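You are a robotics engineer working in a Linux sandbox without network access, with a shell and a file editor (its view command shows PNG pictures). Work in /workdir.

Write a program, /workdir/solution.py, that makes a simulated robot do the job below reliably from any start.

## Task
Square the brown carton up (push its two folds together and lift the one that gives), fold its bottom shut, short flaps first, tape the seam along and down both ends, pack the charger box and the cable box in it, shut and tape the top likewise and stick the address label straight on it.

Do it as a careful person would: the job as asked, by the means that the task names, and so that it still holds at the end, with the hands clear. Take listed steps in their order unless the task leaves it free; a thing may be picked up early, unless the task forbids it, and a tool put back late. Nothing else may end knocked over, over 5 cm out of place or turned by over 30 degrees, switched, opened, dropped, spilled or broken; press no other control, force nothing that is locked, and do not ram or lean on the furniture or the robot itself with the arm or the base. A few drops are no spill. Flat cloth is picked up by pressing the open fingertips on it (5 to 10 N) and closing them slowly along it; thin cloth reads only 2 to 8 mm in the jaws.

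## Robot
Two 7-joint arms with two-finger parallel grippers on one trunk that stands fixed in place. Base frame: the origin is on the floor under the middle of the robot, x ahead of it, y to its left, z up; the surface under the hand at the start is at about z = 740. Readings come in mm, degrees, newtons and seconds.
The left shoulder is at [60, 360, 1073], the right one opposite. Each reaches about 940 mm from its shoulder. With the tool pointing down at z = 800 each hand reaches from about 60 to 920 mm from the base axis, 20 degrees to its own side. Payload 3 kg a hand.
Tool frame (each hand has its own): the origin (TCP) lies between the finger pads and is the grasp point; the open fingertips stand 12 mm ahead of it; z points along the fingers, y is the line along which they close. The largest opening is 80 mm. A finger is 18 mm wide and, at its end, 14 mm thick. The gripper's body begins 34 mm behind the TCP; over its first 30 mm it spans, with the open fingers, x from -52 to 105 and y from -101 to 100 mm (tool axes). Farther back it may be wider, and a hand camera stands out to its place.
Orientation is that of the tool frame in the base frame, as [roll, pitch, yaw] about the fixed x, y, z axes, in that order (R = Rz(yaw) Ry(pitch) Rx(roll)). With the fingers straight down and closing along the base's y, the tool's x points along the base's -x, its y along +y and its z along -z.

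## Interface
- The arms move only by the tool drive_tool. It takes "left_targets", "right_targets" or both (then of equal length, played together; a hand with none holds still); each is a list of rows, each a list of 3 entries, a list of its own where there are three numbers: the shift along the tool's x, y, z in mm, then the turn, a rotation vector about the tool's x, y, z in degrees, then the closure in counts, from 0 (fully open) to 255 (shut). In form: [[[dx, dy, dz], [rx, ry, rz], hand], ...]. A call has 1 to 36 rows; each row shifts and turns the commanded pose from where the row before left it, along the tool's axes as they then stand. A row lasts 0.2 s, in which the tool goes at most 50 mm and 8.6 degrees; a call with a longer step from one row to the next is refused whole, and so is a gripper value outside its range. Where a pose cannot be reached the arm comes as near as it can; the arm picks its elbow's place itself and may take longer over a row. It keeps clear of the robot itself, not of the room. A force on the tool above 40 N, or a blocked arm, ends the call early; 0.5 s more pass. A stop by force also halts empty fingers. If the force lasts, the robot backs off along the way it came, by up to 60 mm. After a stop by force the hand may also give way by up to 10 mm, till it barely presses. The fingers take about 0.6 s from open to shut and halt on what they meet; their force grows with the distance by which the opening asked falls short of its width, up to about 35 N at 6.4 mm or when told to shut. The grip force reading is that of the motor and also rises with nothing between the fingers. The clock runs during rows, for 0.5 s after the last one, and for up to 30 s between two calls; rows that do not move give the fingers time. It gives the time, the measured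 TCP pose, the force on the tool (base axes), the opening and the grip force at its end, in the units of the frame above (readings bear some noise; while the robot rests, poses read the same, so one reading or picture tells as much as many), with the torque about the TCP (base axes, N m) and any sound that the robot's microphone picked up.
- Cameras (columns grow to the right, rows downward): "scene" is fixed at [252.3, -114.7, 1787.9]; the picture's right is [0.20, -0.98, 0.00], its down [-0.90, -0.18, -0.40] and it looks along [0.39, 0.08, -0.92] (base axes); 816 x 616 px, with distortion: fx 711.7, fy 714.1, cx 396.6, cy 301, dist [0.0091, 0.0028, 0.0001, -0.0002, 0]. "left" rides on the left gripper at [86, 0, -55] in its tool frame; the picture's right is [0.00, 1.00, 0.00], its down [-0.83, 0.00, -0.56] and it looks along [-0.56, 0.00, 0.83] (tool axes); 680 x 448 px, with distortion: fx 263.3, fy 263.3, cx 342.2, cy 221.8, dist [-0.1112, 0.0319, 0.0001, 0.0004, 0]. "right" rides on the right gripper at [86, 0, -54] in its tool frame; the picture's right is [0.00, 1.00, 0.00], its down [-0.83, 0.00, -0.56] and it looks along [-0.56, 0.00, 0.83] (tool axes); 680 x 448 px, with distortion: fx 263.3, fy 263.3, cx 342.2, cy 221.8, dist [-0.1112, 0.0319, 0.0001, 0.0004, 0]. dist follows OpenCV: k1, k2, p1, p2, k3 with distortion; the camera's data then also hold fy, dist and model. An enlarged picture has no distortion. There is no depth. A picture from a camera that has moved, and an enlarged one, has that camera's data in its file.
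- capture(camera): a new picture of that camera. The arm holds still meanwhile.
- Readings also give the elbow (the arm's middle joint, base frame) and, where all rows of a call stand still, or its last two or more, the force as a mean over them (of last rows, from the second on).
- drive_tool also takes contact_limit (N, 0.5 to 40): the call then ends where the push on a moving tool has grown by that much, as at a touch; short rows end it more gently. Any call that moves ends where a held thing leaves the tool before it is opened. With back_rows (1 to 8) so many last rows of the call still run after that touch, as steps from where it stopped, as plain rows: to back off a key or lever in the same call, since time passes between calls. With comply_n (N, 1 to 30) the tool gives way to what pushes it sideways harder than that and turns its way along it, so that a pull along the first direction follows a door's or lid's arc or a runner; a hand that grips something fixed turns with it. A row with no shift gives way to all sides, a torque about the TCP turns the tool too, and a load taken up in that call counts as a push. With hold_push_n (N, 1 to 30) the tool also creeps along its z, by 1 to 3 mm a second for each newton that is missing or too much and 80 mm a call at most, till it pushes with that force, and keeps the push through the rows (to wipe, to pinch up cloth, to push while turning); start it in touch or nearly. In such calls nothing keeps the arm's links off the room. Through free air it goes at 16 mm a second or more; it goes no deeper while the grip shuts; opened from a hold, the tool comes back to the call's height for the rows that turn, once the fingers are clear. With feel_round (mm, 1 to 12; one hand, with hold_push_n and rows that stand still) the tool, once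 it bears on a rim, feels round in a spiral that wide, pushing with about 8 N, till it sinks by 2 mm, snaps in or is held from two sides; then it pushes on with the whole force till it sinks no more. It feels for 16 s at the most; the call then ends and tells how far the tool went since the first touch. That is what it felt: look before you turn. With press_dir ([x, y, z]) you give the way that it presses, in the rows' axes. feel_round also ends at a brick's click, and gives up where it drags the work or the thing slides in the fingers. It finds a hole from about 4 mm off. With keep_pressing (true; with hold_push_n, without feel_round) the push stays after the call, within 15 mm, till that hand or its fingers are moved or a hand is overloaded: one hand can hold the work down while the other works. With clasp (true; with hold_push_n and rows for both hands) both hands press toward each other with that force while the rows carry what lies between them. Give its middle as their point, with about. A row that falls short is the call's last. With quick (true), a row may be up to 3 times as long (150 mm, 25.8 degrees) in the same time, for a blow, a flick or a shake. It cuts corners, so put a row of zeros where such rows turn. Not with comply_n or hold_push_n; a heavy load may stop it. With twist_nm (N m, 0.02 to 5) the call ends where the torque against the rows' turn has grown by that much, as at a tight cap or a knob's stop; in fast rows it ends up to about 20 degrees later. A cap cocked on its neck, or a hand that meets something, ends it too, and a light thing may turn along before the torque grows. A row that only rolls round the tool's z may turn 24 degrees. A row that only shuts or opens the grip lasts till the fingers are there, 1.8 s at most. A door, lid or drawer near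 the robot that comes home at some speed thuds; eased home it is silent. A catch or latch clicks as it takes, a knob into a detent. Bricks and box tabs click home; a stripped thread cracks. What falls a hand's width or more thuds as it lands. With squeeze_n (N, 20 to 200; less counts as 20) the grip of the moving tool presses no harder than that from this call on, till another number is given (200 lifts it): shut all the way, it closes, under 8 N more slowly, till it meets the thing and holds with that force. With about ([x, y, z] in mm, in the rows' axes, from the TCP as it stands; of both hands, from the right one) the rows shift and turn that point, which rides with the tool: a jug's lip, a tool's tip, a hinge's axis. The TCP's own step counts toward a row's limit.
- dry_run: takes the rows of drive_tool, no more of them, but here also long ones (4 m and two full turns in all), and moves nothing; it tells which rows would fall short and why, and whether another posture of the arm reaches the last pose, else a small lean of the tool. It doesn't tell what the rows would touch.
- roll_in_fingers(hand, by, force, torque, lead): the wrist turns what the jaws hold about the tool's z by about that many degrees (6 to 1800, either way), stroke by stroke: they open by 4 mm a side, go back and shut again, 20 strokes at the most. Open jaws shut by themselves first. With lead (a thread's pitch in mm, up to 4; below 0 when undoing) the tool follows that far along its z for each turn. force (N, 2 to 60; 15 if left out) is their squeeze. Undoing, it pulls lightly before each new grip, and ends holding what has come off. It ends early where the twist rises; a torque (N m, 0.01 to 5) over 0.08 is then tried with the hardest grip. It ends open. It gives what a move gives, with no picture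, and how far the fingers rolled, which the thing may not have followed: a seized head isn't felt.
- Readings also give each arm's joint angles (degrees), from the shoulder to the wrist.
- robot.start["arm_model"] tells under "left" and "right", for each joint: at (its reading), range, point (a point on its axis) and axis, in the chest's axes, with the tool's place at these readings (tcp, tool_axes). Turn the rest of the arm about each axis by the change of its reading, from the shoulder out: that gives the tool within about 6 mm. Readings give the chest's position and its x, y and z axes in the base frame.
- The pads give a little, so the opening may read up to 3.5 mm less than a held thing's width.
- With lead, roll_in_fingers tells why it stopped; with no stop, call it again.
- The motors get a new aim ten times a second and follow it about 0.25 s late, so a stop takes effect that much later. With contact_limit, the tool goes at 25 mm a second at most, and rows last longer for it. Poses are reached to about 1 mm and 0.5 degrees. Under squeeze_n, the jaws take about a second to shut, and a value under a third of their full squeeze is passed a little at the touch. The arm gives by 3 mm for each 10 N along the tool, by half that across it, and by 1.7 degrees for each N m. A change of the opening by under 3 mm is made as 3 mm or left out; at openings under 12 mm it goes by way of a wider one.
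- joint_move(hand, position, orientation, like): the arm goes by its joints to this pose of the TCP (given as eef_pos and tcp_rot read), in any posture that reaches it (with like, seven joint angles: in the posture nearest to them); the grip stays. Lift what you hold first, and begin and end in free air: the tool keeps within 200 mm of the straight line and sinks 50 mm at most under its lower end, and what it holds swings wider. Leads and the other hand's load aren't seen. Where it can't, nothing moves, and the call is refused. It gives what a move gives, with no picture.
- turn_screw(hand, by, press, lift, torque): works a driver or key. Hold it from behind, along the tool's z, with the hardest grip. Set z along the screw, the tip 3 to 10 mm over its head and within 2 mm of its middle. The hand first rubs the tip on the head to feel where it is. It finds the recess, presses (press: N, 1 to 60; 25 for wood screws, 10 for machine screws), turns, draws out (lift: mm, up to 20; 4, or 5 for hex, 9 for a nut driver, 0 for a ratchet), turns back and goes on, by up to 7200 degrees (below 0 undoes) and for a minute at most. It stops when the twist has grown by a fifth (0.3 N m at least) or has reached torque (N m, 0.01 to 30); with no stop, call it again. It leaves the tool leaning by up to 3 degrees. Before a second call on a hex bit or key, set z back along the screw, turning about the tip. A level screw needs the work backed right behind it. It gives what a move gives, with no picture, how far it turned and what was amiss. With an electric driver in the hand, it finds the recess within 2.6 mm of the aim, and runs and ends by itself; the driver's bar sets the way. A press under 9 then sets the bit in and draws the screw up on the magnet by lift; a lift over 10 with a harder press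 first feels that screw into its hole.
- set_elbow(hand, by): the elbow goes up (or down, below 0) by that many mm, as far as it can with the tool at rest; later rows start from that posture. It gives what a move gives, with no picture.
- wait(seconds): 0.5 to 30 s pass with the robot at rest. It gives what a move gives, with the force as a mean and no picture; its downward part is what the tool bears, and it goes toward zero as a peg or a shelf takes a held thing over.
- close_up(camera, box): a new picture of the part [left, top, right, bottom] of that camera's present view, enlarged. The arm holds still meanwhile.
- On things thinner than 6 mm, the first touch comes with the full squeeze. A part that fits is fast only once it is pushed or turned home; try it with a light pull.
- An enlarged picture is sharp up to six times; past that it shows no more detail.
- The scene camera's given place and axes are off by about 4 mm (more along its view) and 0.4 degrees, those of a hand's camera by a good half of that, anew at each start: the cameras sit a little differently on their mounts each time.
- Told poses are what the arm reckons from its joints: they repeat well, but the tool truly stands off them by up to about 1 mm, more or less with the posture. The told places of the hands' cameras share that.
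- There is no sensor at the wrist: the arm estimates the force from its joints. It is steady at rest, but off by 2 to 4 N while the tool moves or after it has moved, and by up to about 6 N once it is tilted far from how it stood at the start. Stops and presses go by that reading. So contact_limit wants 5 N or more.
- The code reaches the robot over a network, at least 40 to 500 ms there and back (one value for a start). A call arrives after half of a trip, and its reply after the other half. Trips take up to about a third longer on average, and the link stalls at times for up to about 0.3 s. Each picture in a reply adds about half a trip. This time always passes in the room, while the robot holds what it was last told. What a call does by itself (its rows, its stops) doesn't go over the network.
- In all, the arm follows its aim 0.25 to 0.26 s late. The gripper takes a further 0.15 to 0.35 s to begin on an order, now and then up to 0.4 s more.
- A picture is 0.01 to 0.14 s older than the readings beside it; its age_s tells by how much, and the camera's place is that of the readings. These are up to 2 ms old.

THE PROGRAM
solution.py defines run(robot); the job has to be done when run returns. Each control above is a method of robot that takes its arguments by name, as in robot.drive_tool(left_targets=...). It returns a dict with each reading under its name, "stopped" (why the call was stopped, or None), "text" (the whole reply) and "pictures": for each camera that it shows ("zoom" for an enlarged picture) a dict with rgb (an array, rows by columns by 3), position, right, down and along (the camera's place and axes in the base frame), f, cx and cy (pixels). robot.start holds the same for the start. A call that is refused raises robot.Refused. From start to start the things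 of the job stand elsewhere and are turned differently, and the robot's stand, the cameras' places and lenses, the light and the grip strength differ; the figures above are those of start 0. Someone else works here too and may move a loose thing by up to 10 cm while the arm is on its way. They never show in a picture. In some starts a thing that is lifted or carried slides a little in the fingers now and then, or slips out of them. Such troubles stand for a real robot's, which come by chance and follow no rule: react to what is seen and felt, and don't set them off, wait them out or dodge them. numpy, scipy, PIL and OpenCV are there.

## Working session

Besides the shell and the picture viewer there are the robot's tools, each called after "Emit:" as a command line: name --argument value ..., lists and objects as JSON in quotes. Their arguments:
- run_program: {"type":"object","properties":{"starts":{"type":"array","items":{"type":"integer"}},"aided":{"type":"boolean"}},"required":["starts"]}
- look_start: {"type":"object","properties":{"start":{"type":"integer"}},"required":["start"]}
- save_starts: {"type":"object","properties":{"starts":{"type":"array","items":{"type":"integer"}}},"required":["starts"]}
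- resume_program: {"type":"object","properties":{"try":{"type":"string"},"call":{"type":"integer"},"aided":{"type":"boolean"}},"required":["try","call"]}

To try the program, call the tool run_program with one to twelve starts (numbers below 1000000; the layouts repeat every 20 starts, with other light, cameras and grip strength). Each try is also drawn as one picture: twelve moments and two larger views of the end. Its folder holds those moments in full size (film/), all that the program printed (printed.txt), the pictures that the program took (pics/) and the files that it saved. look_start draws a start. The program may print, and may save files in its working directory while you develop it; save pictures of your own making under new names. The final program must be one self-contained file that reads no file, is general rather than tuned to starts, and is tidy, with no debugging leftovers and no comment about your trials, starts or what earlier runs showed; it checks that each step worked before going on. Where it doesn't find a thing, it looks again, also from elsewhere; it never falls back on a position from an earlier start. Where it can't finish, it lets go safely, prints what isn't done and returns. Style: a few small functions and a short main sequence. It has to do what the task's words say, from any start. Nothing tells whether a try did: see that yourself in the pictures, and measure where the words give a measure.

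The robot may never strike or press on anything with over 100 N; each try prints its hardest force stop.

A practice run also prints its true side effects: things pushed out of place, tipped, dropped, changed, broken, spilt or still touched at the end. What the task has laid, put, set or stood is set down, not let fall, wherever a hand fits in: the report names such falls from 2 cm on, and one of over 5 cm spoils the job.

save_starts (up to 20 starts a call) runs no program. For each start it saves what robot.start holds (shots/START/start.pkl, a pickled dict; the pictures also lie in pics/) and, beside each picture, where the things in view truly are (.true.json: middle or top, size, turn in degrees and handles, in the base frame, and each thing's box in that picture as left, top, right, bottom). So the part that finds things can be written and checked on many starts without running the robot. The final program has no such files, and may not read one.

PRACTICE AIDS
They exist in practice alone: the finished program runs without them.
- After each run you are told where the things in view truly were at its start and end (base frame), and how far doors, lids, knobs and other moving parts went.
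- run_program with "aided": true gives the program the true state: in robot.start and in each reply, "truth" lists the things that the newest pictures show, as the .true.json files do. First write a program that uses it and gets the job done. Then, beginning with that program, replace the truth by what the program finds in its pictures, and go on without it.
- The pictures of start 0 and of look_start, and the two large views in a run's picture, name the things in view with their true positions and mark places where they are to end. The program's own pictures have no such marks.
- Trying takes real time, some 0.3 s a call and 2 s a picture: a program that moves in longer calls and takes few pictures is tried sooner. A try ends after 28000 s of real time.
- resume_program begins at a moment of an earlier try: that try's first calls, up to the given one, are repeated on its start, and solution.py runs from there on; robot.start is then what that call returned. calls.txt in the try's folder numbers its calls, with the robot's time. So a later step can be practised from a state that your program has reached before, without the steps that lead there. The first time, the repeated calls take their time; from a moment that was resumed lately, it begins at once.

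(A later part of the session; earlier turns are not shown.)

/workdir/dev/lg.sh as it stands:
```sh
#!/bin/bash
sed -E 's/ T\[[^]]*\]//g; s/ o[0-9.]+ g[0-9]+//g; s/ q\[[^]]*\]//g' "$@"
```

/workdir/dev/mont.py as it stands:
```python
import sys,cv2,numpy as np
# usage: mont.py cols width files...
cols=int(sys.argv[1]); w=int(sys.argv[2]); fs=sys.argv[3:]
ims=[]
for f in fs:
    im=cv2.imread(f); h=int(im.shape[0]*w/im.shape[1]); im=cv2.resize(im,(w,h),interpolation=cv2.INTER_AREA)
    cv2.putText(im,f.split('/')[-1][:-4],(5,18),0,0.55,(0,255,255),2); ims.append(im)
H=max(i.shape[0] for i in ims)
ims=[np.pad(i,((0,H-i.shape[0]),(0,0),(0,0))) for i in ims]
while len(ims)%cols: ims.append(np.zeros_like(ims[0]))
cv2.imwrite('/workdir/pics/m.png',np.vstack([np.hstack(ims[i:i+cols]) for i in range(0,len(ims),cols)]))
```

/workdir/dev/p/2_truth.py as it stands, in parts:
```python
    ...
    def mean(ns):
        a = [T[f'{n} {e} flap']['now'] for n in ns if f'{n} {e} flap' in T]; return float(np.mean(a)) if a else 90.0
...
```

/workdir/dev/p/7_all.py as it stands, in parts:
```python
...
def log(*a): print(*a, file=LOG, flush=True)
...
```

```bash
cd /workdir; cat runs/051_start1/log.txt | grep -v '^#' | head -60; dev/lg.sh runs/049_start3/log.txt | cut -c1-150 | head -330
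```

```text
== 8 taking the tape gun @101
sag 3.0961041362888544
== 9 taping the bottom @110
in T0.1 F-2,-4 o22.1 L-4,22 
sag 2.2526076656883536
wind -2 0 T-0.1 F0,-3 o22.1 L-4,22 
up T-0.1 F-0,-4 o22.1 L-4,22 
wind -4 0 T-0.4 F0,-4 o22.1 L-4,22 
up T-0.2 F1,-5 o22.1 L-4,22 
wind -6 0 T-0.4 F1,-3 o22.1 L-4,22 
up T-0.3 F0,-4 o22.2 L-4,22 
wind -2 4 T-0.3 F1,-2 o22.7 L-4,22  rip
up T-0.3 F1,-4 o22.9 L-4,22 
up T-0.4 F1,-4 o25.0 L-4,22  rip
unw T0.1 F-3,-4 o22.1 L-4,22 
hop T0.4 F-4,-4 o22.1 L-3,22 
land T0.4 F-3,2 o22.1 L-2,21  rip
land T0.5 F-2,8 o22.1 L-2,21 
gap -0.04999999999999982
top T0.6 F-1,8 o22.1 L-2,21  rip
top T0.5 F-1,6 o22.1 L-3,24  rip, rip
top T0.5 F-1,6 o22.1 L-2,24  rip, rip
turn T0.6 F-3,-4 o22.1 L-1,23 
hop T0.5 F-2,-3 o22.1 L-1,23 
touch T0.9 F-6,-4 o22.4 L-1,23 
wind T1.0 F-6,-5 o25.9 L-2,23  rip
down T0.9 F-6,-3 o25.9 L-1,23 
cut T0.8 F-10,-0 o26.4 L-1,23  snap
unw T0.4 F-2,-3 o23.7 L-2,23 
off T0.4 F-3,-4 o22.1 L-2,23 
sag 3.3281393443060647
== 10 peek @148
== 11 turning the carton over @155
#1 t1 survey:392 L[542,110,1194] F[1,2,-1] R[550,-399,1196] F[0,3,-2]
#4 t7 survey:399 R[430,-380,1119] F[-1,4,-2]
== 0 clearing the middle of the table @4
#5 t9 look:903 L[447,169,970] F[0,-2,-1]
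#6 t9 l cable 454,168,64 (0.1)
#7 t12 pick_box:424 L[454,168,870] F[0,-1,-1]
#8 t14 pick_box:425 L[454,168,760] F[0,0,0]
#9 t16 pick_box:426 L[454,168,760] F[-1,1,0]
#10 t18 pick_box:429 L[454,168,890] F[1,-1,-1]
#11 t20 park_box:452 L[420,262,891] F[1,0,-2]
#12 t22 park_box:453 L[420,262,761] F[1,-1,0]
#13 t24 park_box:454 L[420,262,761] F[2,-1,0]
#14 t25 park_box:455 L[420,262,890] F[0,1,-1]
#15 t27 look:903 L[599,24,974] F[1,2,1]
#16 t27 l charger 615,25,-44 (0.2)
#17 t29 pick_box:424 L[614,25,880] F[0,-1,-1]
#18 t31 pick_box:425 L[614,25,770] F[-2,-2,-1]
#19 t33 pick_box:426 L[614,25,770] F[-1,-2,-1]
#20 t35 pick_box:429 L[614,25,900] F[2,0,-2]
#21 t37 park_box:452 L[544,262,901] F[1,-1,-1]
#22 t39 park_box:453 L[546,262,771] F[0,0,-1]
#23 t41 park_box:454 L[545,262,770] F[-1,0,0]
#24 t42 park_box:455 L[545,262,901] F[1,1,-1]
#25 t44 clear_the_middle:468 L[430,331,1120] F[0,0,0]
== 1 setting up the cameras @25
#26 t45 look:903 R[572,-274,1137] F[-1,2,-1]
#27 t45 r flat 640,-275,-108 (0.7)
#28 t51 drag:502 R[640,-276,858] F[-2,2,0]
#29 t52 drag:503 R[641,-275,764] F[-4,3,12]
#30 t57 drag:504 R[470,-109,764] F[0,1,15]
#31 t58 drag:505 R[468,-110,857] F[-2,1,-2]
#32 t63 look:903 R[574,-274,1138] F[-1,4,0]
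#33 t63 r flat 468,-111,-103 (0.6)
#34 t66 look:903 R[401,-111,1137] F[-1,3,0]
#35 t66 r flat 470,-110,-104 (0.6)
#36 t68 check_cameras:519 R[430,-380,1120] F[0,4,1]
#37 t71 look:903 L[482,-42,1137] F[0,2,0]
#38 t71 l flat 464,-109,-104 (0.4)
#39 t75 look:903 L[401,-110,1137] F[1,0,-1]
#40 t75 l flat 463,-108,-104 (0.4)
cal left [-0.5 -1.3  0. ]
#41 t78 check_cameras:521 L[430,330,1121] F[1,1,-2]
#42 t82 look:903 R[482,-176,1137] F[1,0,0]
#43 t82 r flat 465,-104,-104 (0.7)
#44 t85 look:903 R[403,-111,1136] F[-1,4,-1]
#45 t85 r flat 469,-110,-104 (0.7)
cal right [4.8 1.  0. ]
== 2 squaring the carton @45
#46 t87 look:903 R[403,-110,1137] F[-2,4,-1]
#47 t87 r flat 465,-109,-104 (0.7)
#48 t91 square_up:544 L[512,77,872] F[1,0,1] R[418,-294,881] F[-1,2,-1]
#49 t93 square_up:545 L[511,77,753] F[3,-1,1] R[419,-294,761] F[1,3,-1]
#50 t95 square_up:546 L[510,65,754] F[7,24,3] R[421,-280,760] F[-8,-25,5]
#51 t101 square_up:548 L[519,98,759] F[2,9,9] R[449,-171,890] F[-6,-10,16]
#52 t105 square_up:549 L[550,230,852] F[0,-1,0] R[478,-54,857] F[0,3,3]
#54 t117 square_up:551 R[448,-175,895] F[0,4,0]
#55 t119 square_up:552 L[550,230,1012] F[0,0,0] R[432,-243,1006] F[-2,3,0]
#56 t122 square_up:553 L[430,330,1120] F[0,0,-1]
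#57 t125 look:903 R[305,-40,1183] F[-2,-2,0]
#58 t125 r tube 483,-40,-105,89 (1.3)
== 3 standing it bottom up @58
#59 t132 tip_over:581 L[511,134,973] F[-5,0,-2] R[423,-207,972] F[2,3,0]
#60 t135 tip_over:582 L[499,88,843] F[-6,1,0] R[435,-161,843] F[3,2,-1]
#61 t136 tip_over:583 L[497,78,843] F[-2,13,0] R[439,-149,842] F[-1,-14,4]
#62 t141 tip_over:584 L[564,61,886] F[-3,13,-2] R[506,-166,886] F[-2,-7,-1]
#63 t142 tip_over:585 L[564,61,877] F[-2,13,-1] R[506,-166,877] F[-3,-10,1]
#64 t144 tip_over:586 L[566,71,878] F[-6,0,0] R[502,-178,878] F[3,4,1]
#65 t146 tip_over:587 L[585,146,1049] F[-6,0,-2] R[483,-254,1048] F[1,5,1]
#66 t152 tip_over:588 L[430,329,1120] F[1,1,-1] R[432,-379,1120] F[-1,0,-1]
#67 t155 look:903 L[446,-46,1272] F[1,0,0]
#68 t155 l open 507,-45,75,1,1 (0.6)
== 4 opening the long bottom flaps @68
#69 t162 spread_flaps:637 L[400,-16,1076] F[0,-2,0] R[613,-72,1076] F[-1,4,1]
#70 t165 spread_flaps:638 L[460,-32,976] F[-2,-1,1] R[553,-56,976] F[-1,4,2]
#71 t168 spread_flaps:639 L[364,-6,1070] F[1,0,-1] R[649,-81,1070] F[-1,2,-1]
#72 t172 spread_flaps:641 L[431,330,1120] F[0,0,-1] R[431,-379,1119] F[-2,1,0]
#74 t177 look:903 L[448,-45,1272] F[0,-1,-1]
#75 t177 l open 506,-45,75,-43,1 (0.4)
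== 5 folding the short bottom flaps @75
#76 t179 look:903 L[449,-45,1272] F[0,-1,0]
#77 t179 l open 506,-45,75,-44,1 (0.4)
#78 t184 fold_short_flaps:662 L[540,79,1056] F[1,1,0] R[472,-169,1057] F[0,1,-2]
#79 t186 fold_short_flaps:663 L[540,80,967] F[0,0,-1] R[472,-169,966] F[-2,2,1]
#80 t193 fold_short_flaps:664 L[527,31,892] F[-2,-5,6] R[485,-120,892] F[2,7,4]
#81 t194 fold_short_flaps:665 L[530,41,1052] F[-1,0,-2] R[482,-130,1052] F[-1,2,-1]
#82 t198 fold_short_flaps:666 L[430,330,1120] F[0,0,0] R[430,-380,1119] F[-2,1,0]
== 6 turning it for the tape @82
#83 t201 look:903 L[449,-45,1272] F[3,1,-2]
#84 t201 l open 507,-43,74,-44,30 (0.2)
#85 t205 swing:672 L[430,329,1120] F[-1,-3,0]
#86 t207 swing:677 R[611,-72,1069] F[-1,2,1]
#87 t209 swing:678 R[611,-72,949] F[0,4,2]
#88 t212 swing:679 R[612,-73,949] F[-1,4,4]
#89 t215 swing:683 R[514,-137,949] F[0,3,0]
#90 t217 swing:686 R[515,-137,950] F[0,4,0]
#91 t218 swing:688 R[512,-158,979] F[1,4,0]
#92 t220 swing:689 R[515,-137,1070] F[-1,1,0]
#93 t223 swing:690 R[430,-379,1120] F[-2,0,1]
#94 t225 look:903 L[472,-31,1273] F[1,0,0]
#95 t225 l open 531,-32,-9,-43,44 (0.5)
== 7 folding the long bottom flaps @95
#96 t231 fold_long_flaps:717 L[502,128,1042] F[1,-1,-1] R[452,-175,1042] F[-2,2,-1]
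#97 t232 fold_long_flaps:718 L[502,129,942] F[0,1,0] R[452,-175,942] F[-1,0,1]
#98 t236 fold_long_flaps:719 L[481,3,928] F[-5,-1,6] R[471,-63,930] F[0,4,7]
#99 t238 fold_long_flaps:720 L[476,-25,928] F[-8,0,19] R[471,-63,928] F[0,4,6]
#100 t241 fold_long_flaps:722 R[454,-164,1058] F[1,4,0]
#101 t245 fold_long_flaps:723 R[430,-380,1120] F[-2,3,0]
== 8 taking the tape gun @101
#102 t247 look:903 R[562,-626,1047] F[0,2,2]
#103 t247 r gun 582,-626,-6 (1.1)
#104 t249 pick_gun:734 R[530,-636,857] F[-2,1,0]
#105 t251 pick_gun:735 R[530,-636,767] F[-1,1,0]
#106 t253 pick_gun:736 R[530,-637,768] F[-3,2,4]
#107 t257 pick_gun:739 R[539,-446,1026] F[0,0,-4]
== 9 taping the bottom @107
#108 t262 lay_tape:773 R[761,-242,1132] F[4,4,-1]
#109 t265 lay_tape:774 R[787,-74,1014] F[3,4,-1]
in T-0.1 F2,-1 o21.9 L-7,20 
#110 t267 lay_tape:775 R[768,-71,1014] F[3,3,-5]
touch T-0.4 F3,-5 o21.9 L-6,20 
#111 t269 lay_tape:776 R[770,-73,1014] F[9,3,-4] heard: rip
wind T-1.3 F8,-4 o26.4 L-7,20  rip
#112 t271 lay_tape:777 R[769,-72,1058] F[11,4,-2] heard: rip
up T-1.1 F10,-2 o26.5 L-7,21  rip
#113 t273 lay_tape:778 R[775,-72,1058] F[3,3,-3]
unw T-0.2 F2,-3 o21.9 L-6,20 
#114 t277 lay_tape:779 R[663,-54,1129] F[4,4,-2]
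hop T-0.1 F3,-2 o21.9 L-6,20 
#115 t279 lay_tape:782 R[663,-53,1120] F[5,4,7] heard: rip
land T0.2 F4,7 o21.9 L-4,20  rip
#116 t280 lay_tape:782 R[663,-53,1120] F[5,4,10]
land T0.2 F4,10 o21.9 L-5,19 
gap 0.875
#117 t282 lay_tape:786 R[621,-46,1120] F[2,3,8] heard: rip
top T0.4 F2,8 o21.9 L-4,19  rip
#118 t285 lay_tape:787 L[532,26,928] F[-4,-1,21]
#119 t287 lay_tape:789 R[554,-35,1120] F[4,4,10] heard: rip, rip
top T0.4 F4,10 o21.9 L-4,21  rip, rip
#120 t290 lay_tape:790 R[480,-22,1120] F[6,4,12] heard: rip, rip
top T0.3 F5,12 o21.9 L-4,21  rip, rip
#121 t297 lay_tape:791 R[298,6,1061] F[2,3,-2]
turn T0.2 F1,-2 o21.9 L-5,23 
#122 t300 lay_tape:792 R[269,11,1037] F[4,3,-3]
hop T0.3 F4,-3 o21.9 L-4,23 
#123 t301 lay_tape:793 R[280,10,1037] F[-2,4,-5] heard: rip
touch T0.8 F-3,-5 o22.2 L-4,23  rip
#124 t303 lay_tape:794 R[281,9,1038] F[2,3,-2] heard: rip
wind T0.4 F2,-2 o24.8 L-3,24  rip
#125 t305 lay_tape:795 R[281,10,1002] F[2,4,8]
down T-1.0 F2,8 o22.6 L-3,24 
#126 t308 lay_tape:796 R[342,0,1045] F[1,4,7] heard: rip
cut T-1.2 F1,7 o25.0 L-3,24  rip
#127 t309 lay_tape:797 R[340,0,1047] F[3,4,9]
unw T-1.6 F3,9 o31.6 L-3,24 
#128 t312 lay_tape:798 R[342,0,1166] F[2,6,-4] heard: rip
off T0.1 F1,-4 o21.9 L-3,23  rip
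#129 t314 lay_tape:799 R[575,-171,1167] F[2,4,-2] heard: snap
#130 t316 tape_seam:805 L[548,132,1079] F[-5,-1,-1]
#131 t320 put_gun_down:743 R[540,-446,1028] F[0,1,-6]
#132 t324 put_gun_down:744 R[530,-637,769] F[-2,3,-3]
#133 t326 put_gun_down:745 R[531,-636,769] F[-2,1,1]
#134 t328 put_gun_down:746 R[530,-636,918] F[-1,2,-3]
#135 t330 put_gun_down:747 R[429,-380,1120] F[-2,0,0]
#136 t334 tape_seam:807 L[431,330,1121] F[1,-2,0]
== 10 peek @136
#137 t336 peek:944 L[379,-14,1016] F[0,-1,1]
#139 t342 peek:946 L[655,-66,1036] F[0,0,0]
#141 t347 peek:948 L[532,-31,1105] F[0,2,0]
#143 t350 peek:949 L[430,330,1120] F[1,-1,-1]
== 11 turning the carton over @143
#144 t352 look:903 L[487,-31,1224] F[1,0,0]
#145 t352 l shut 547,-36,-6 (0.8)
#146 t357 tip_over:581 L[562,109,979] F[-5,-2,-1] R[531,-183,978] F[2,5,0]
#147 t360 tip_over:582 L[558,63,847] F[-4,-2,-2] R[537,-136,848] F[2,3,1]
#148 t362 tip_over:583 L[558,51,848] F[-4,10,1] R[539,-123,848] F[0,-8,3]
#149 t370 tip_over:584 L[558,50,828] F[-6,8,0] R[540,-123,828] F[1,-5,0]
#150 t370 tip_over:584 L[558,51,820] F[-5,9,0] R[540,-123,820] F[2,-6,4]
#151 t372 tip_over:585 L[558,51,813] F[-8,12,9] R[540,-123,813] F[0,-8,9]
#152 t374 tip_over:586 L[558,63,811] F[-6,0,1] R[538,-135,811] F[3,5,1]
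#153 t376 tip_over:587 L[567,140,982] F[-5,-2,-1] R[529,-212,982] F[2,6,0]
#154 t380 tip_over:588 L[431,331,1120] F[0,-1,1] R[430,-380,1119] F[0,1,-1]
#155 t382 look:903 L[485,-36,1203] F[0,-1,-1]
#156 t382 l open 548,-35,-6,2,2 (0.6)
== 12 opening the long top flaps @156
#157 t387 spread_flaps:637 L[558,75,1008] F[-1,0,-1] R[537,-143,1008] F[1,3,-2]
#158 t388 spread_flaps:638 L[552,13,909] F[-2,0,0] R[544,-82,909] F[-1,3,1]
#159 t392 spread_flaps:639 L[562,112,1004] F[-1,-1,1] R[533,-181,1004] F[-1,1,0]
#160 t395 spread_flaps:641 L[431,330,1120] F[2,0,-1] R[430,-379,1119] F[-2,2,-1]
#161 t397 look:903 L[487,-35,1203] F[0,0,-1]
#162 t397 l open 547,-32,-5,-41,2 (0.3)
== 13 turning it for packing @162
#163 t400 look:903 L[487,-33,1203] F[-1,-1,-1]
#164 t400 l open 547,-32,-5,-41,2 (0.3)
#165 t404 swing:672 L[430,329,1120] F[1,1,0]
#166 t406 swing:677 R[539,-138,1003] F[-2,0,2]
#167 t408 swing:678 R[540,-138,884] F[1,2,2]
#168 t410 swing:679 R[540,-138,883] F[0,4,3]
#169 t414 swing:683 R[611,-59,884] F[-1,4,0]
#170 t416 swing:686 R[611,-59,884] F[0,4,1]
#171 t417 swing:688 R[630,-62,915] F[0,3,0]
#172 t419 swing:689 R[610,-58,1004] F[-1,0,0]
#173 t421 swing:690 R[430,-380,1119] F[-2,2,0]
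#174 t424 look:903 L[448,-41,1205] F[0,1,0]
#175 t424 l open 505,-42,80,-42,1 (0.6)
== 14 opening the short top flaps @175
#176 t429 spread_flaps:637 L[529,96,1005] F[-2,-1,0] R[482,-179,1005] F[1,2,0]
#177 t431 spread_flaps:638 L[519,35,905] F[-2,-2,1] R[493,-117,904] F[-1,2,1]
#178 t435 spread_flaps:639 L[536,133,1001] F[1,1,0] R[475,-216,1000] F[0,2,-1]
#179 t439 spread_flaps:641 L[432,330,1120] F[2,0,1] R[430,-380,1120] F[-2,4,0]
#180 t441 look:903 L[448,-42,1205] F[0,-1,-1]
#181 t441 l open 505,-41,80,-42,-23 (0.4)
== 15 packing the charger box @181
#182 t444 look:903 L[448,-42,1205] F[0,-1,0]
#183 t444 l open 505,-41,80,-42,-23 (0.4)
#184 t448 look:903 L[540,262,976] F[0,0,0]
#185 t448 l charger 549,263,-180 (0.6)
#186 t449 pick_box:424 L[583,264,888] F[-1,1,-1]
#187 t451 pick_box:425 L[582,263,777] F[0,1,-1]
#188 t453 pick_box:426 L[582,263,777] F[0,1,-1]
#189 t455 pick_box:429 L[582,264,907] F[1,0,-3]
#190 t456 pack_box:486 L[582,263,1038] F[1,0,-2]
#191 t458 pack_box:487 L[515,-43,1007] F[0,0,-2]
#192 t461 pack_box:488 L[515,-42,808] F[0,0,-1]
#193 t463 pack_box:489 L[515,-42,808] F[1,0,0]
#194 t465 pack_box:490 L[515,-43,979] F[2,1,-1]
== 16 packing the cable box @194
#195 t467 look:903 L[448,-41,1205] F[1,1,0]
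#196 t467 l open 505,-41,80,-42,-23 (0.4)
#197 t470 look:903 L[415,262,970] F[1,0,0]
#198 t470 l cable 419,263,180 (0.3)
#199 t473 pick_box:424 L[440,264,878] F[1,0,-1]
#200 t475 pick_box:425 L[440,264,768] F[2,-1,0]
#201 t477 pick_box:426 L[440,264,768] F[2,0,0]
#202 t479 pick_box:429 L[440,264,898] F[1,0,-1]
#203 t481 pack_box:486 L[441,263,1027] F[1,-1,-1]
#204 t483 pack_box:487 L[515,-43,1012] F[2,0,-1]
#205 t486 pack_box:488 L[515,-43,812] F[2,0,0]
#206 t488 pack_box:489 L[515,-43,812] F[2,0,1]
#207 t490 pack_box:490 L[514,-43,982] F[1,0,1]
== 17 folding the short top flaps @207
#208 t492 look:903 L[447,-41,1205] F[2,0,0]
#209 t492 l open 505,-41,80,-42,-23 (0.4)
#210 t496 fold_short_flaps:662 L[532,111,979] F[2,0,1] R[478,-193,976] F[1,2,0]
#211 t497 fold_short_flaps:663 L[532,111,888] F[1,0,0] R[479,-193,887] F[-3,2,0]
#212 t505 fold_short_flaps:664 L[519,37,825] F[1,-4,3] R[492,-117,824] F[1,9,8]
#213 t507 fold_short_flaps:665 L[522,47,985] F[0,-1,0] R[490,-128,985] F[1,3,0]
#214 t510 fold_short_flaps:666 L[431,331,1122] F[1,1,0] R[430,-380,1120] F[-1,1,-1]
== 18 turning it for the tape again @215
#216 t515 look:903 L[448,-41,1206] F[2,0,0]
#217 t515 l open 505,-40,80,-42,33 (0.4)
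#218 t519 swing:672 L[430,330,1121] F[1,-1,-1]
#219 t522 swing:677 R[611,-60,1005] F[-1,2,-1]
#220 t525 swing:678 R[611,-59,883] F[0,3,1]
#221 t527 swing:679 R[611,-59,883] F[0,3,1]
#222 t530 swing:683 R[515,-137,883] F[0,2,0]
#223 t532 swing:686 R[516,-136,884] F[0,3,-1]
#224 t533 swing:688 R[513,-156,913] F[3,4,0]
#225 t535 swing:689 R[516,-136,1004] F[-1,1,-1]
#226 t537 swing:690 R[430,-381,1120] F[-2,3,0]
#227 t540 look:903 L[472,-30,1206] F[2,0,0]
#228 t540 l open 529,-31,-7,-41,80 (0.3)
== 19 folding the long top flaps @228
#229 t546 fold_long_flaps:717 L[494,128,978] F[2,0,0] R[455,-175,978] F[0,0,0]
#230 t547 fold_long_flaps:718 L[494,128,878] F[1,1,1] R[455,-174,877] F[0,2,2]
#231 t551 fold_long_flaps:719 L[478,3,864] F[-4,0,5] R[470,-64,864] F[-1,3,8]
#232 t553 fold_long_flaps:720 L[474,-25,858] F[-4,-3,12] R[469,-64,859] F[2,4,2]
#233 t555 fold_long_flaps:722 R[455,-168,992] F[2,4,2]
#234 t558 fold_long_flaps:723 R[430,-381,1121] F[0,1,1]
== 20 taking the tape gun again @234
#235 t560 look:903 R[558,-626,1048] F[-2,2,0]
#236 t560 r gun 594,-626,-5 (1.3)
#237 t562 pick_gun:734 R[543,-637,858] F[-2,3,2]
#238 t564 pick_gun:735 R[542,-637,768] F[-3,5,0]
#239 t567 pick_gun:736 R[542,-637,768] F[-3,4,3]
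#240 t570 pick_gun:739 R[540,-446,1028] F[0,2,-5]
== 21 taping the top @240
#241 t575 lay_tape:773 R[766,-234,1066] F[1,4,-3]
#242 t578 lay_tape:774 R[785,-64,947] F[3,3,-3]
in T-0.2 F3,-3 o21.9 L-4,12 
#243 t580 lay_tape:775 R[767,-62,948] F[5,3,-3]
touch T-0.5 F4,-3 o21.9 L-4,11 
#244 t582 lay_tape:776 R[769,-63,948] F[11,4,-2] heard: rip
wind T-1.2 F10,-2 o26.5 L-7,12  rip
#245 t584 lay_tape:777 R[768,-63,991] F[10,4,-3] heard: rip
up T-1.1 F10,-3 o26.6 L-7,12  rip
#246 t586 lay_tape:778 R[774,-63,992] F[1,2,-4]
unw T-0.2 F1,-4 o21.9 L-6,12 
#247 t590 lay_tape:779 R[661,-48,1062] F[2,5,-3]
hop T0.0 F1,-3 o21.9 L-6,12 
#248 t592 lay_tape:782 R[661,-48,1052] F[2,5,4] heard: rip
land T0.1 F1,4 o21.9 L-3,10  rip
#249 t593 lay_tape:782 R[661,-48,1052] F[2,5,7]
land T0.2 F1,7 o21.9 L-3,10 
gap 0.4249999999999998
#250 t595 lay_tape:786 R[619,-42,1052] F[4,4,9] heard: rip
top T0.3 F4,9 o21.9 L-3,10  rip
#251 t598 lay_tape:787 L[527,28,858] F[-3,0,13]
#252 t601 lay_tape:789 R[552,-34,1051] F[4,6,8] heard: rip, rip
top T0.3 F3,8 o21.9 L-3,13  rip, rip
#253 t603 lay_tape:790 R[477,-24,1051] F[1,4,8] heard: rip, rip
top T0.3 F1,8 o21.9 L-3,13  rip, rip
#254 t610 lay_tape:791 R[294,0,994] F[3,4,-2]
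turn T0.3 F3,-2 o21.9 L-3,14 
#255 t613 lay_tape:792 R[266,3,970] F[4,3,-3]
hop T0.4 F4,-3 o21.9 L-3,14 
#256 t614 lay_tape:793 R[276,2,971] F[-2,3,-2] heard: rip
touch T1.1 F-2,-2 o22.6 L-3,14  rip
#257 t616 lay_tape:794 R[278,2,971] F[2,3,-1] heard: rip
wind T0.4 F2,-1 o24.0 L-3,14  rip
#258 t618 lay_tape:795 R[278,2,934] F[3,5,6]
down T-0.9 F3,6 o22.3 L-3,12 
#259 t621 lay_tape:796 R[338,-6,979] F[4,4,6] heard: rip, rip
cut T-1.0 F3,6 o24.8 L-2,14  rip, rip
#260 t623 lay_tape:797 R[337,-5,980] F[3,3,10] heard: rip
unw T-1.8 F3,10 o31.0 L-2,14  rip
#261 t625 lay_tape:798 R[339,-6,1100] F[2,5,-4] heard: rip
off T0.3 F2,-4 o21.9 L-2,12  rip
#262 t628 lay_tape:799 R[577,-168,1100] F[3,4,-2] heard: snap
#263 t630 tape_seam:805 L[541,135,1014] F[-3,0,0]
#264 t635 put_gun_down:743 R[540,-446,1028] F[-1,1,-3]
#265 t639 put_gun_down:744 R[543,-637,769] F[-1,2,-5]
#266 t642 put_gun_down:745 R[543,-637,768] F[-1,2,-1]
#267 t643 put_gun_down:746 R[543,-637,917] F[-2,-2,0]
#268 t645 put_gun_down:747 R[430,-380,1120] F[0,2,0]
#269 t649 tape_seam:807 L[431,331,1122] F[1,0,0]
== 22 sticking the label on @270
#271 t656 look:903 R[484,-30,1157] F[-2,1,0]
#272 t656 r shut 545,-33,-5 (1.6)
#273 t660 drag:502 R[545,-32,956] F[-2,3,1]
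#274 t661 drag:503 R[545,-32,857] F[-5,0,4]
```

View /workdir/start0/pics/000_scene.png

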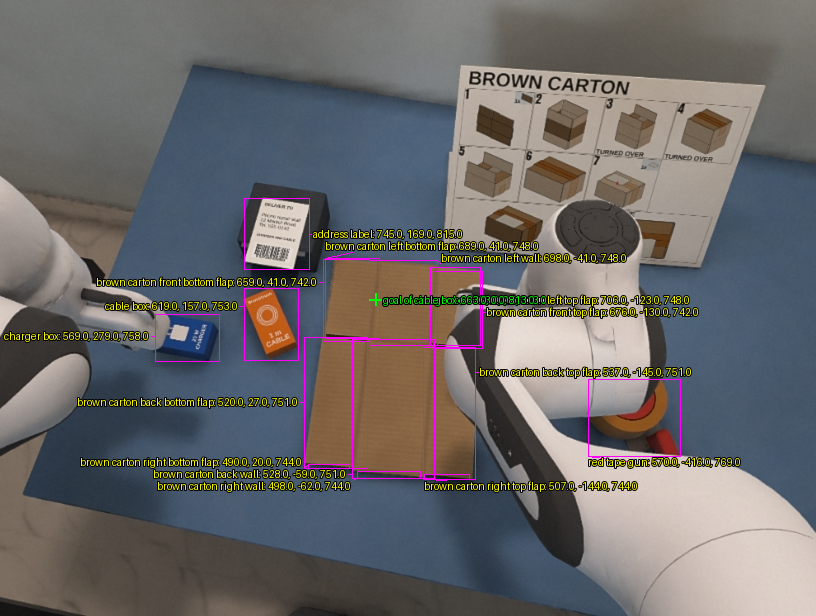

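View /workdir/runs/049_start3/film.png

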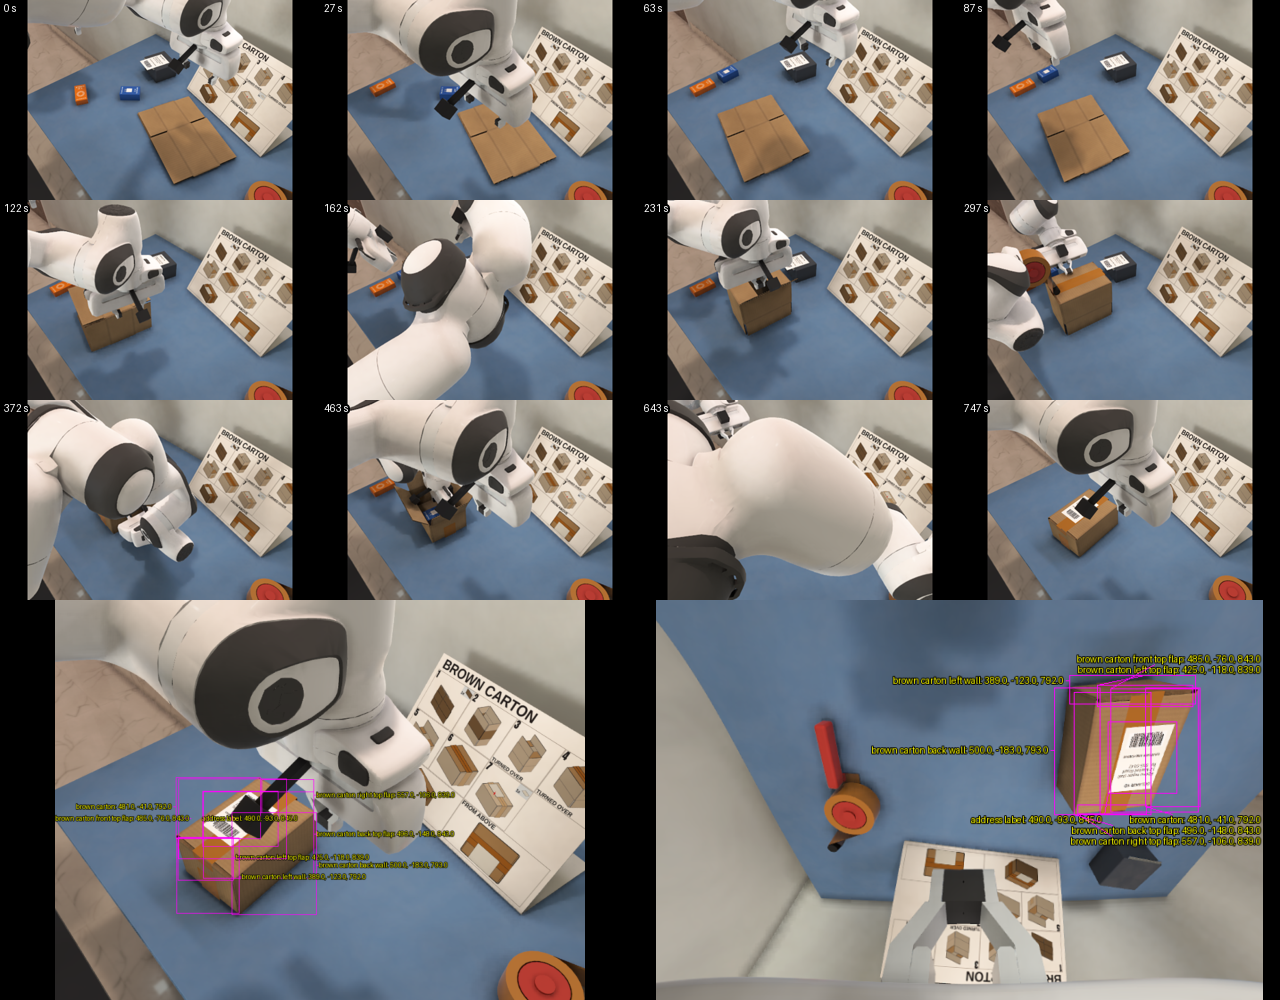

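```bash
cd /workdir; ls runs/00[0-9]*/pics | grep -i zoom | head -20; ls -d runs/00*; ls *.png dev/*.png 2>/dev/null; cat start0/pics/000_scene.json | head -40
```

```text
001_zoom.json
001_zoom.png
002_zoom.json
002_zoom.png
001_zoom.json
001_zoom.png
002_zoom.json
002_zoom.png
006_zoom.json
006_zoom.png
007_zoom.json
007_zoom.png
003_zoom.json
003_zoom.png
006_zoom.json
006_zoom.png
008_zoom.json
008_zoom.png
010_zoom.json
010_zoom.png
runs/002_start15
runs/003_start15
runs/004_start15
runs/005_start15
runs/006_start7
runs/007_start9
runs/008_start9
runs/009_start9
{"position": [252.3, -114.7, 1787.9], "right": [0.1982, -0.9802, 0.0], "down": [-0.8991, -0.1819, -0.3982], "along": [0.3903, 0.0789, -0.9173], "f": 711.7, "cx": 396.6, "cy": 301.0, "fy": 714.1, "dist": [0.0091, 0.0028, 0.0001, -0.0002, 0], "model": "radial", "age_s": 0.056}
```

```bash
cd /workdir; ls runs/002_start15/pics runs/003_start15/pics runs/004_start15/pics; python dev/mont.py 2 640 runs/002_start15/pics/001_zoom.png runs/002_start15/pics/002_zoom.png runs/003_start15/pics/001_zoom.png runs/003_start15/pics/002_zoom.png 2>&1 | tail -2
```

```text
runs/002_start15/pics:
000_left.json
000_left.png
000_right.json
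000_right.png
000_scene.json
000_scene.png
001_zoom.json
001_zoom.png
002_zoom.json
002_zoom.png

runs/003_start15/pics:
000_left.json
000_left.png
000_right.json
000_right.png
000_scene.json
000_scene.png
001_zoom.json
001_zoom.png
002_zoom.json
002_zoom.png
004_right.json
004_right.png
005_left.json
005_left.png
006_zoom.json
006_zoom.png
007_zoom.json
007_zoom.png

runs/004_start15/pics:
000_left.json
000_left.png
000_right.json
000_right.png
000_scene.json
000_scene.png
002_right.json
002_right.png
003_zoom.json
003_zoom.png
006_zoom.json
006_zoom.png
008_zoom.json
008_zoom.png
010_zoom.json
010_zoom.png
011_zoom.json
011_zoom.png
```

View /workdir/pics/m.png

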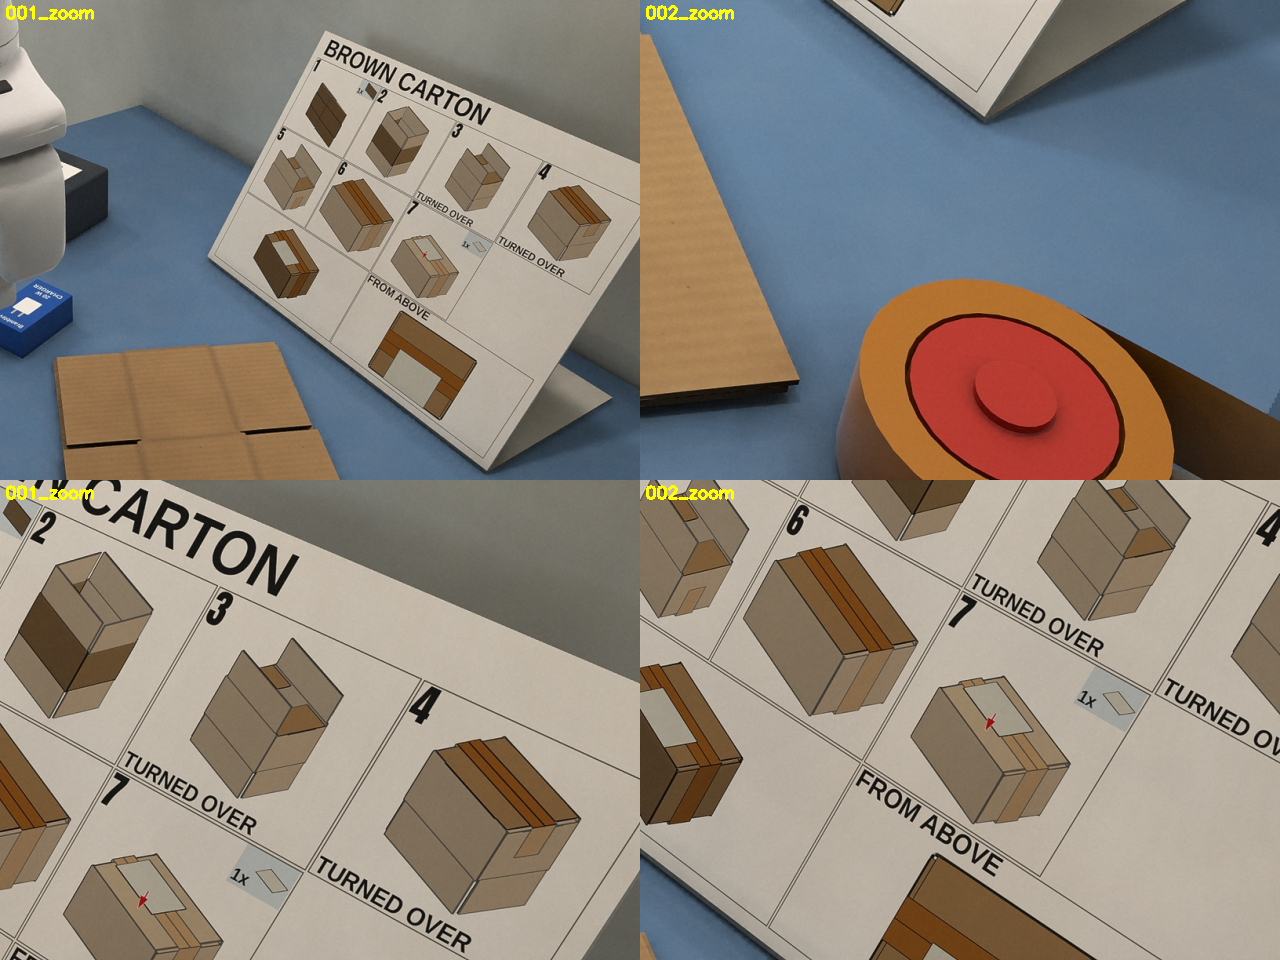

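```bash
cd /workdir; python - <<'E'
import cv2, numpy as np, json
im=cv2.imread('runs/002_start15/pics/001_zoom.png'); print(im.shape)
s=im.shape[1]/640
c=im[int(290*s):int(440*s),int(350*s):int(500*s)]
cv2.imwrite('pics/m.png',cv2.resize(c,None,fx=900/c.shape[1],fy=900/c.shape[1],interpolation=cv2.INTER_CUBIC))
E
```

```text
(612, 816, 3)
```

View /workdir/pics/m.png

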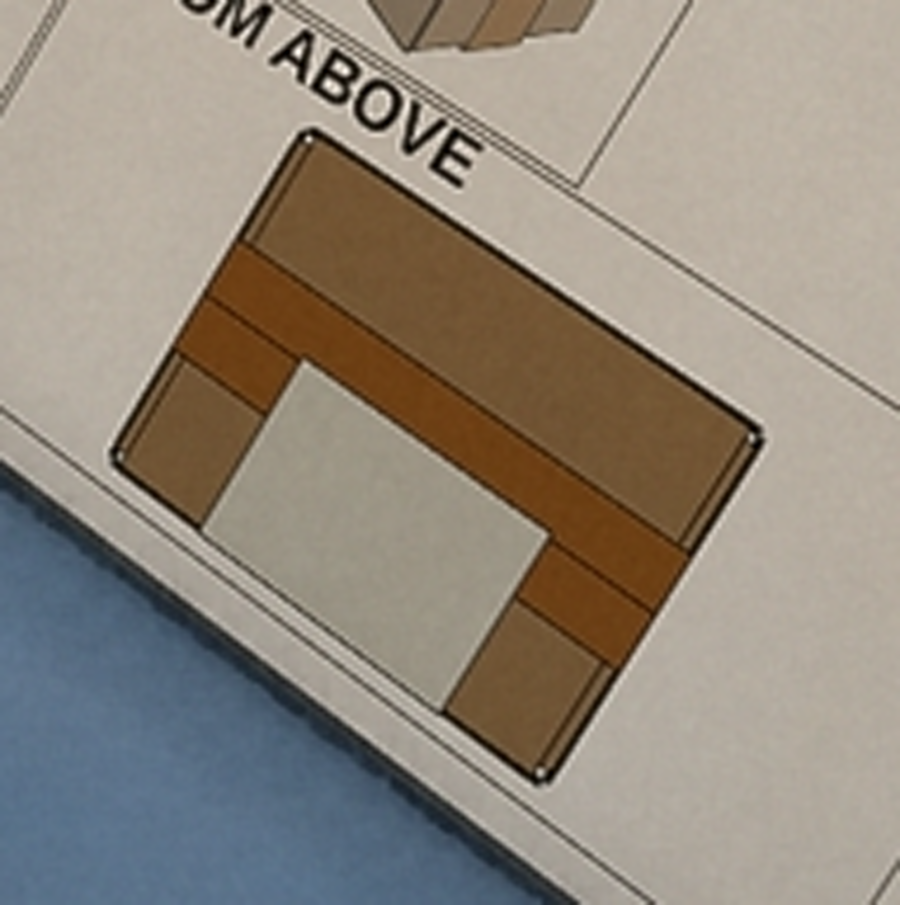

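```bash
cd /workdir; ls runs/051_start1/pics/*zoom.png runs/049_start3/pics/*zoom.png; python dev/mont.py 3 420 runs/051_start1/pics/*zoom.png runs/049_start3/pics/*zoom.png
```

```text
runs/049_start3/pics/172_zoom.png
runs/049_start3/pics/174_zoom.png
runs/049_start3/pics/176_zoom.png
runs/049_start3/pics/349_zoom.png
runs/049_start3/pics/351_zoom.png
runs/049_start3/pics/353_zoom.png
runs/051_start1/pics/185_zoom.png
runs/051_start1/pics/188_zoom.png
runs/051_start1/pics/190_zoom.png
```

View /workdir/pics/m.png

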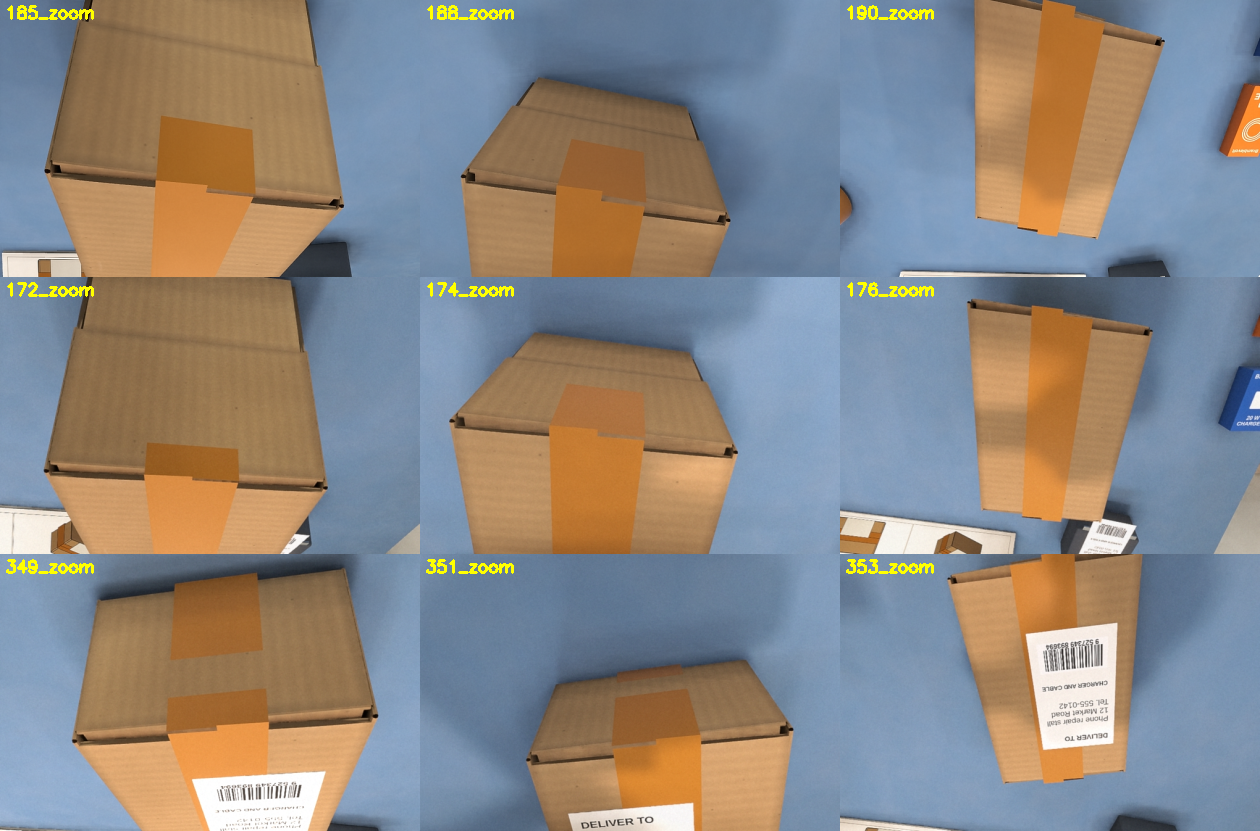

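```bash
cd /workdir; python - <<'E'
import cv2, numpy as np
im=cv2.imread('pics/m.png')[...,::-1].astype(float)
def c(x,y):
    r,g,b=np.log(im[y-3:y+4,x-3:x+4].mean((0,1))+4); return np.round([r-g,b-g,r-b],2)
for n,t,cs in [('185 wall',(205,150),[(110,140),(290,160)]),('185 top',(200,230),[(110,230),(290,235)]),('188 wall',(605,165),[(520,155),(680,180)]),('188 top',(595,240),[(515,230),(680,250)]),
 ('190',(1060,120),[(1005,120),(1110,130)]),('174 wall',(600,408),[(510,395),(685,415)]),('349 wall',(215,705),[(120,705),(320,695)]),('351 wall',(655,715),[(575,725),(740,705)]),('176',(1055,420),[(1005,420),(1105,420)])]:
    print(n,c(*t),[c(*p) for p in cs])
E
```

```text
185 wall [ 0.45 -0.94  1.39] [array([ 0.24, -0.37,  0.61]), array([ 0.22, -0.38,  0.6 ])]
185 top [ 0.42 -0.65  1.07] [array([ 0.26, -0.37,  0.63]), array([ 0.26, -0.36,  0.62])]
188 wall [ 0.42 -0.59  1.01] [array([ 0.23, -0.33,  0.57]), array([ 0.24, -0.34,  0.58])]
188 top [ 0.46 -0.87  1.33] [array([ 0.25, -0.35,  0.6 ]), array([ 0.26, -0.36,  0.62])]
190 [ 0.47 -0.86  1.34] [array([ 0.26, -0.36,  0.62]), array([ 0.25, -0.35,  0.6 ])]
174 wall [ 0.41 -0.53  0.94] [array([ 0.24, -0.34,  0.58]), array([ 0.24, -0.36,  0.61])]
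349 wall [ 0.44 -0.73  1.17] [array([ 0.24, -0.38,  0.61]), array([ 0.23, -0.37,  0.6 ])]
351 wall [ 0.43 -0.62  1.06] [array([ 0.24, -0.33,  0.56]), array([ 0.24, -0.33,  0.57])]
176 [ 0.44 -0.78  1.23] [array([ 0.26, -0.36,  0.62]), array([ 0.25, -0.36,  0.62])]
```

```bash
cd /workdir; grep -l "left the tool\|thud" runs/*/printed.txt runs/*/log.txt 2>/dev/null; grep -h "left the tool\|thud" runs/*/printed.txt runs/*/log.txt | cut -c1-250; tail -12 runs/029_start9/calls.txt; tail -8 runs/029_start9/printed.txt | cut -c1-250; for r in 045_start0 045_start1 045_start2 049_start1 049_start3 049_start4; do echo $r; grep -E " (cable|charger|gun|flat) " runs/$r/log.txt | grep -v == | head -5; done
```

```text
runs/029_start9/printed.txt
   !! heard: thud | stopped in row 10 (right hand): the held thing left the tool; the commanded pose is now the measured one
54 124.9 s capture
55 126.9 s drive_tool
56 130.7 s drive_tool
57 130.7 s capture
58 132.5 s drive_tool
59 134.1 s drive_tool
60 136.7 s drive_tool
61 136.7 s capture
62 139.5 s drive_tool
63 140.9 s drive_tool
64 143.4 s drive_tool
65 146.4 s drive_tool
    ~~~~~~~~^^^^^^^^^^^^^^^^^
  File "solution.py", line 198, in pick_gun
    b.go(right=[(P+Z*250,R),(P+Z*60,R)],gr=70); b.go(right=(P,R),step=15); b.go(gr=0,rest=5); b.go(right=(P+Z*300,R),step=30)
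                                                                                              ~~~~^^^^^^^^^^^^^^^^^^^^^^^^^^^
  File "solution.py", line 60, in go
    if s.strict and 'contact_limit' not in kw: s.show('FAIL'); print(s.q('left'),s.q('right')); raise SystemError('stop')
                                                                                                ^^^^^^^^^^^^^^^^^^^^^^^^^
SystemError: stop
045_start0
045_start1
045_start2
049_start1
#6 t10 l charger 653,101,50 (0.2)
#16 t29 l cable 710,239,-34 (0.4)
#27 t49 r flat 608,-185,-107 (0.4)
#33 t61 r flat 469,-109,-104 (0.2)
#35 t64 r flat 470,-109,-105 (0.4)
049_start3
#6 t9 l cable 454,168,64 (0.1)
#16 t27 l charger 615,25,-44 (0.2)
#27 t45 r flat 640,-275,-108 (0.7)
#33 t63 r flat 468,-111,-103 (0.6)
#35 t66 r flat 470,-110,-104 (0.6)
049_start4
#6 t11 l cable 575,121,141 (1.1)
#17 t35 r charger 739,-104,139 (0.2)
#29 t63 r flat 579,-280,-34 (0.4)
#35 t82 r flat 477,-111,-95 (0.5)
#37 t86 r flat 477,-111,-95 (0.5)
```

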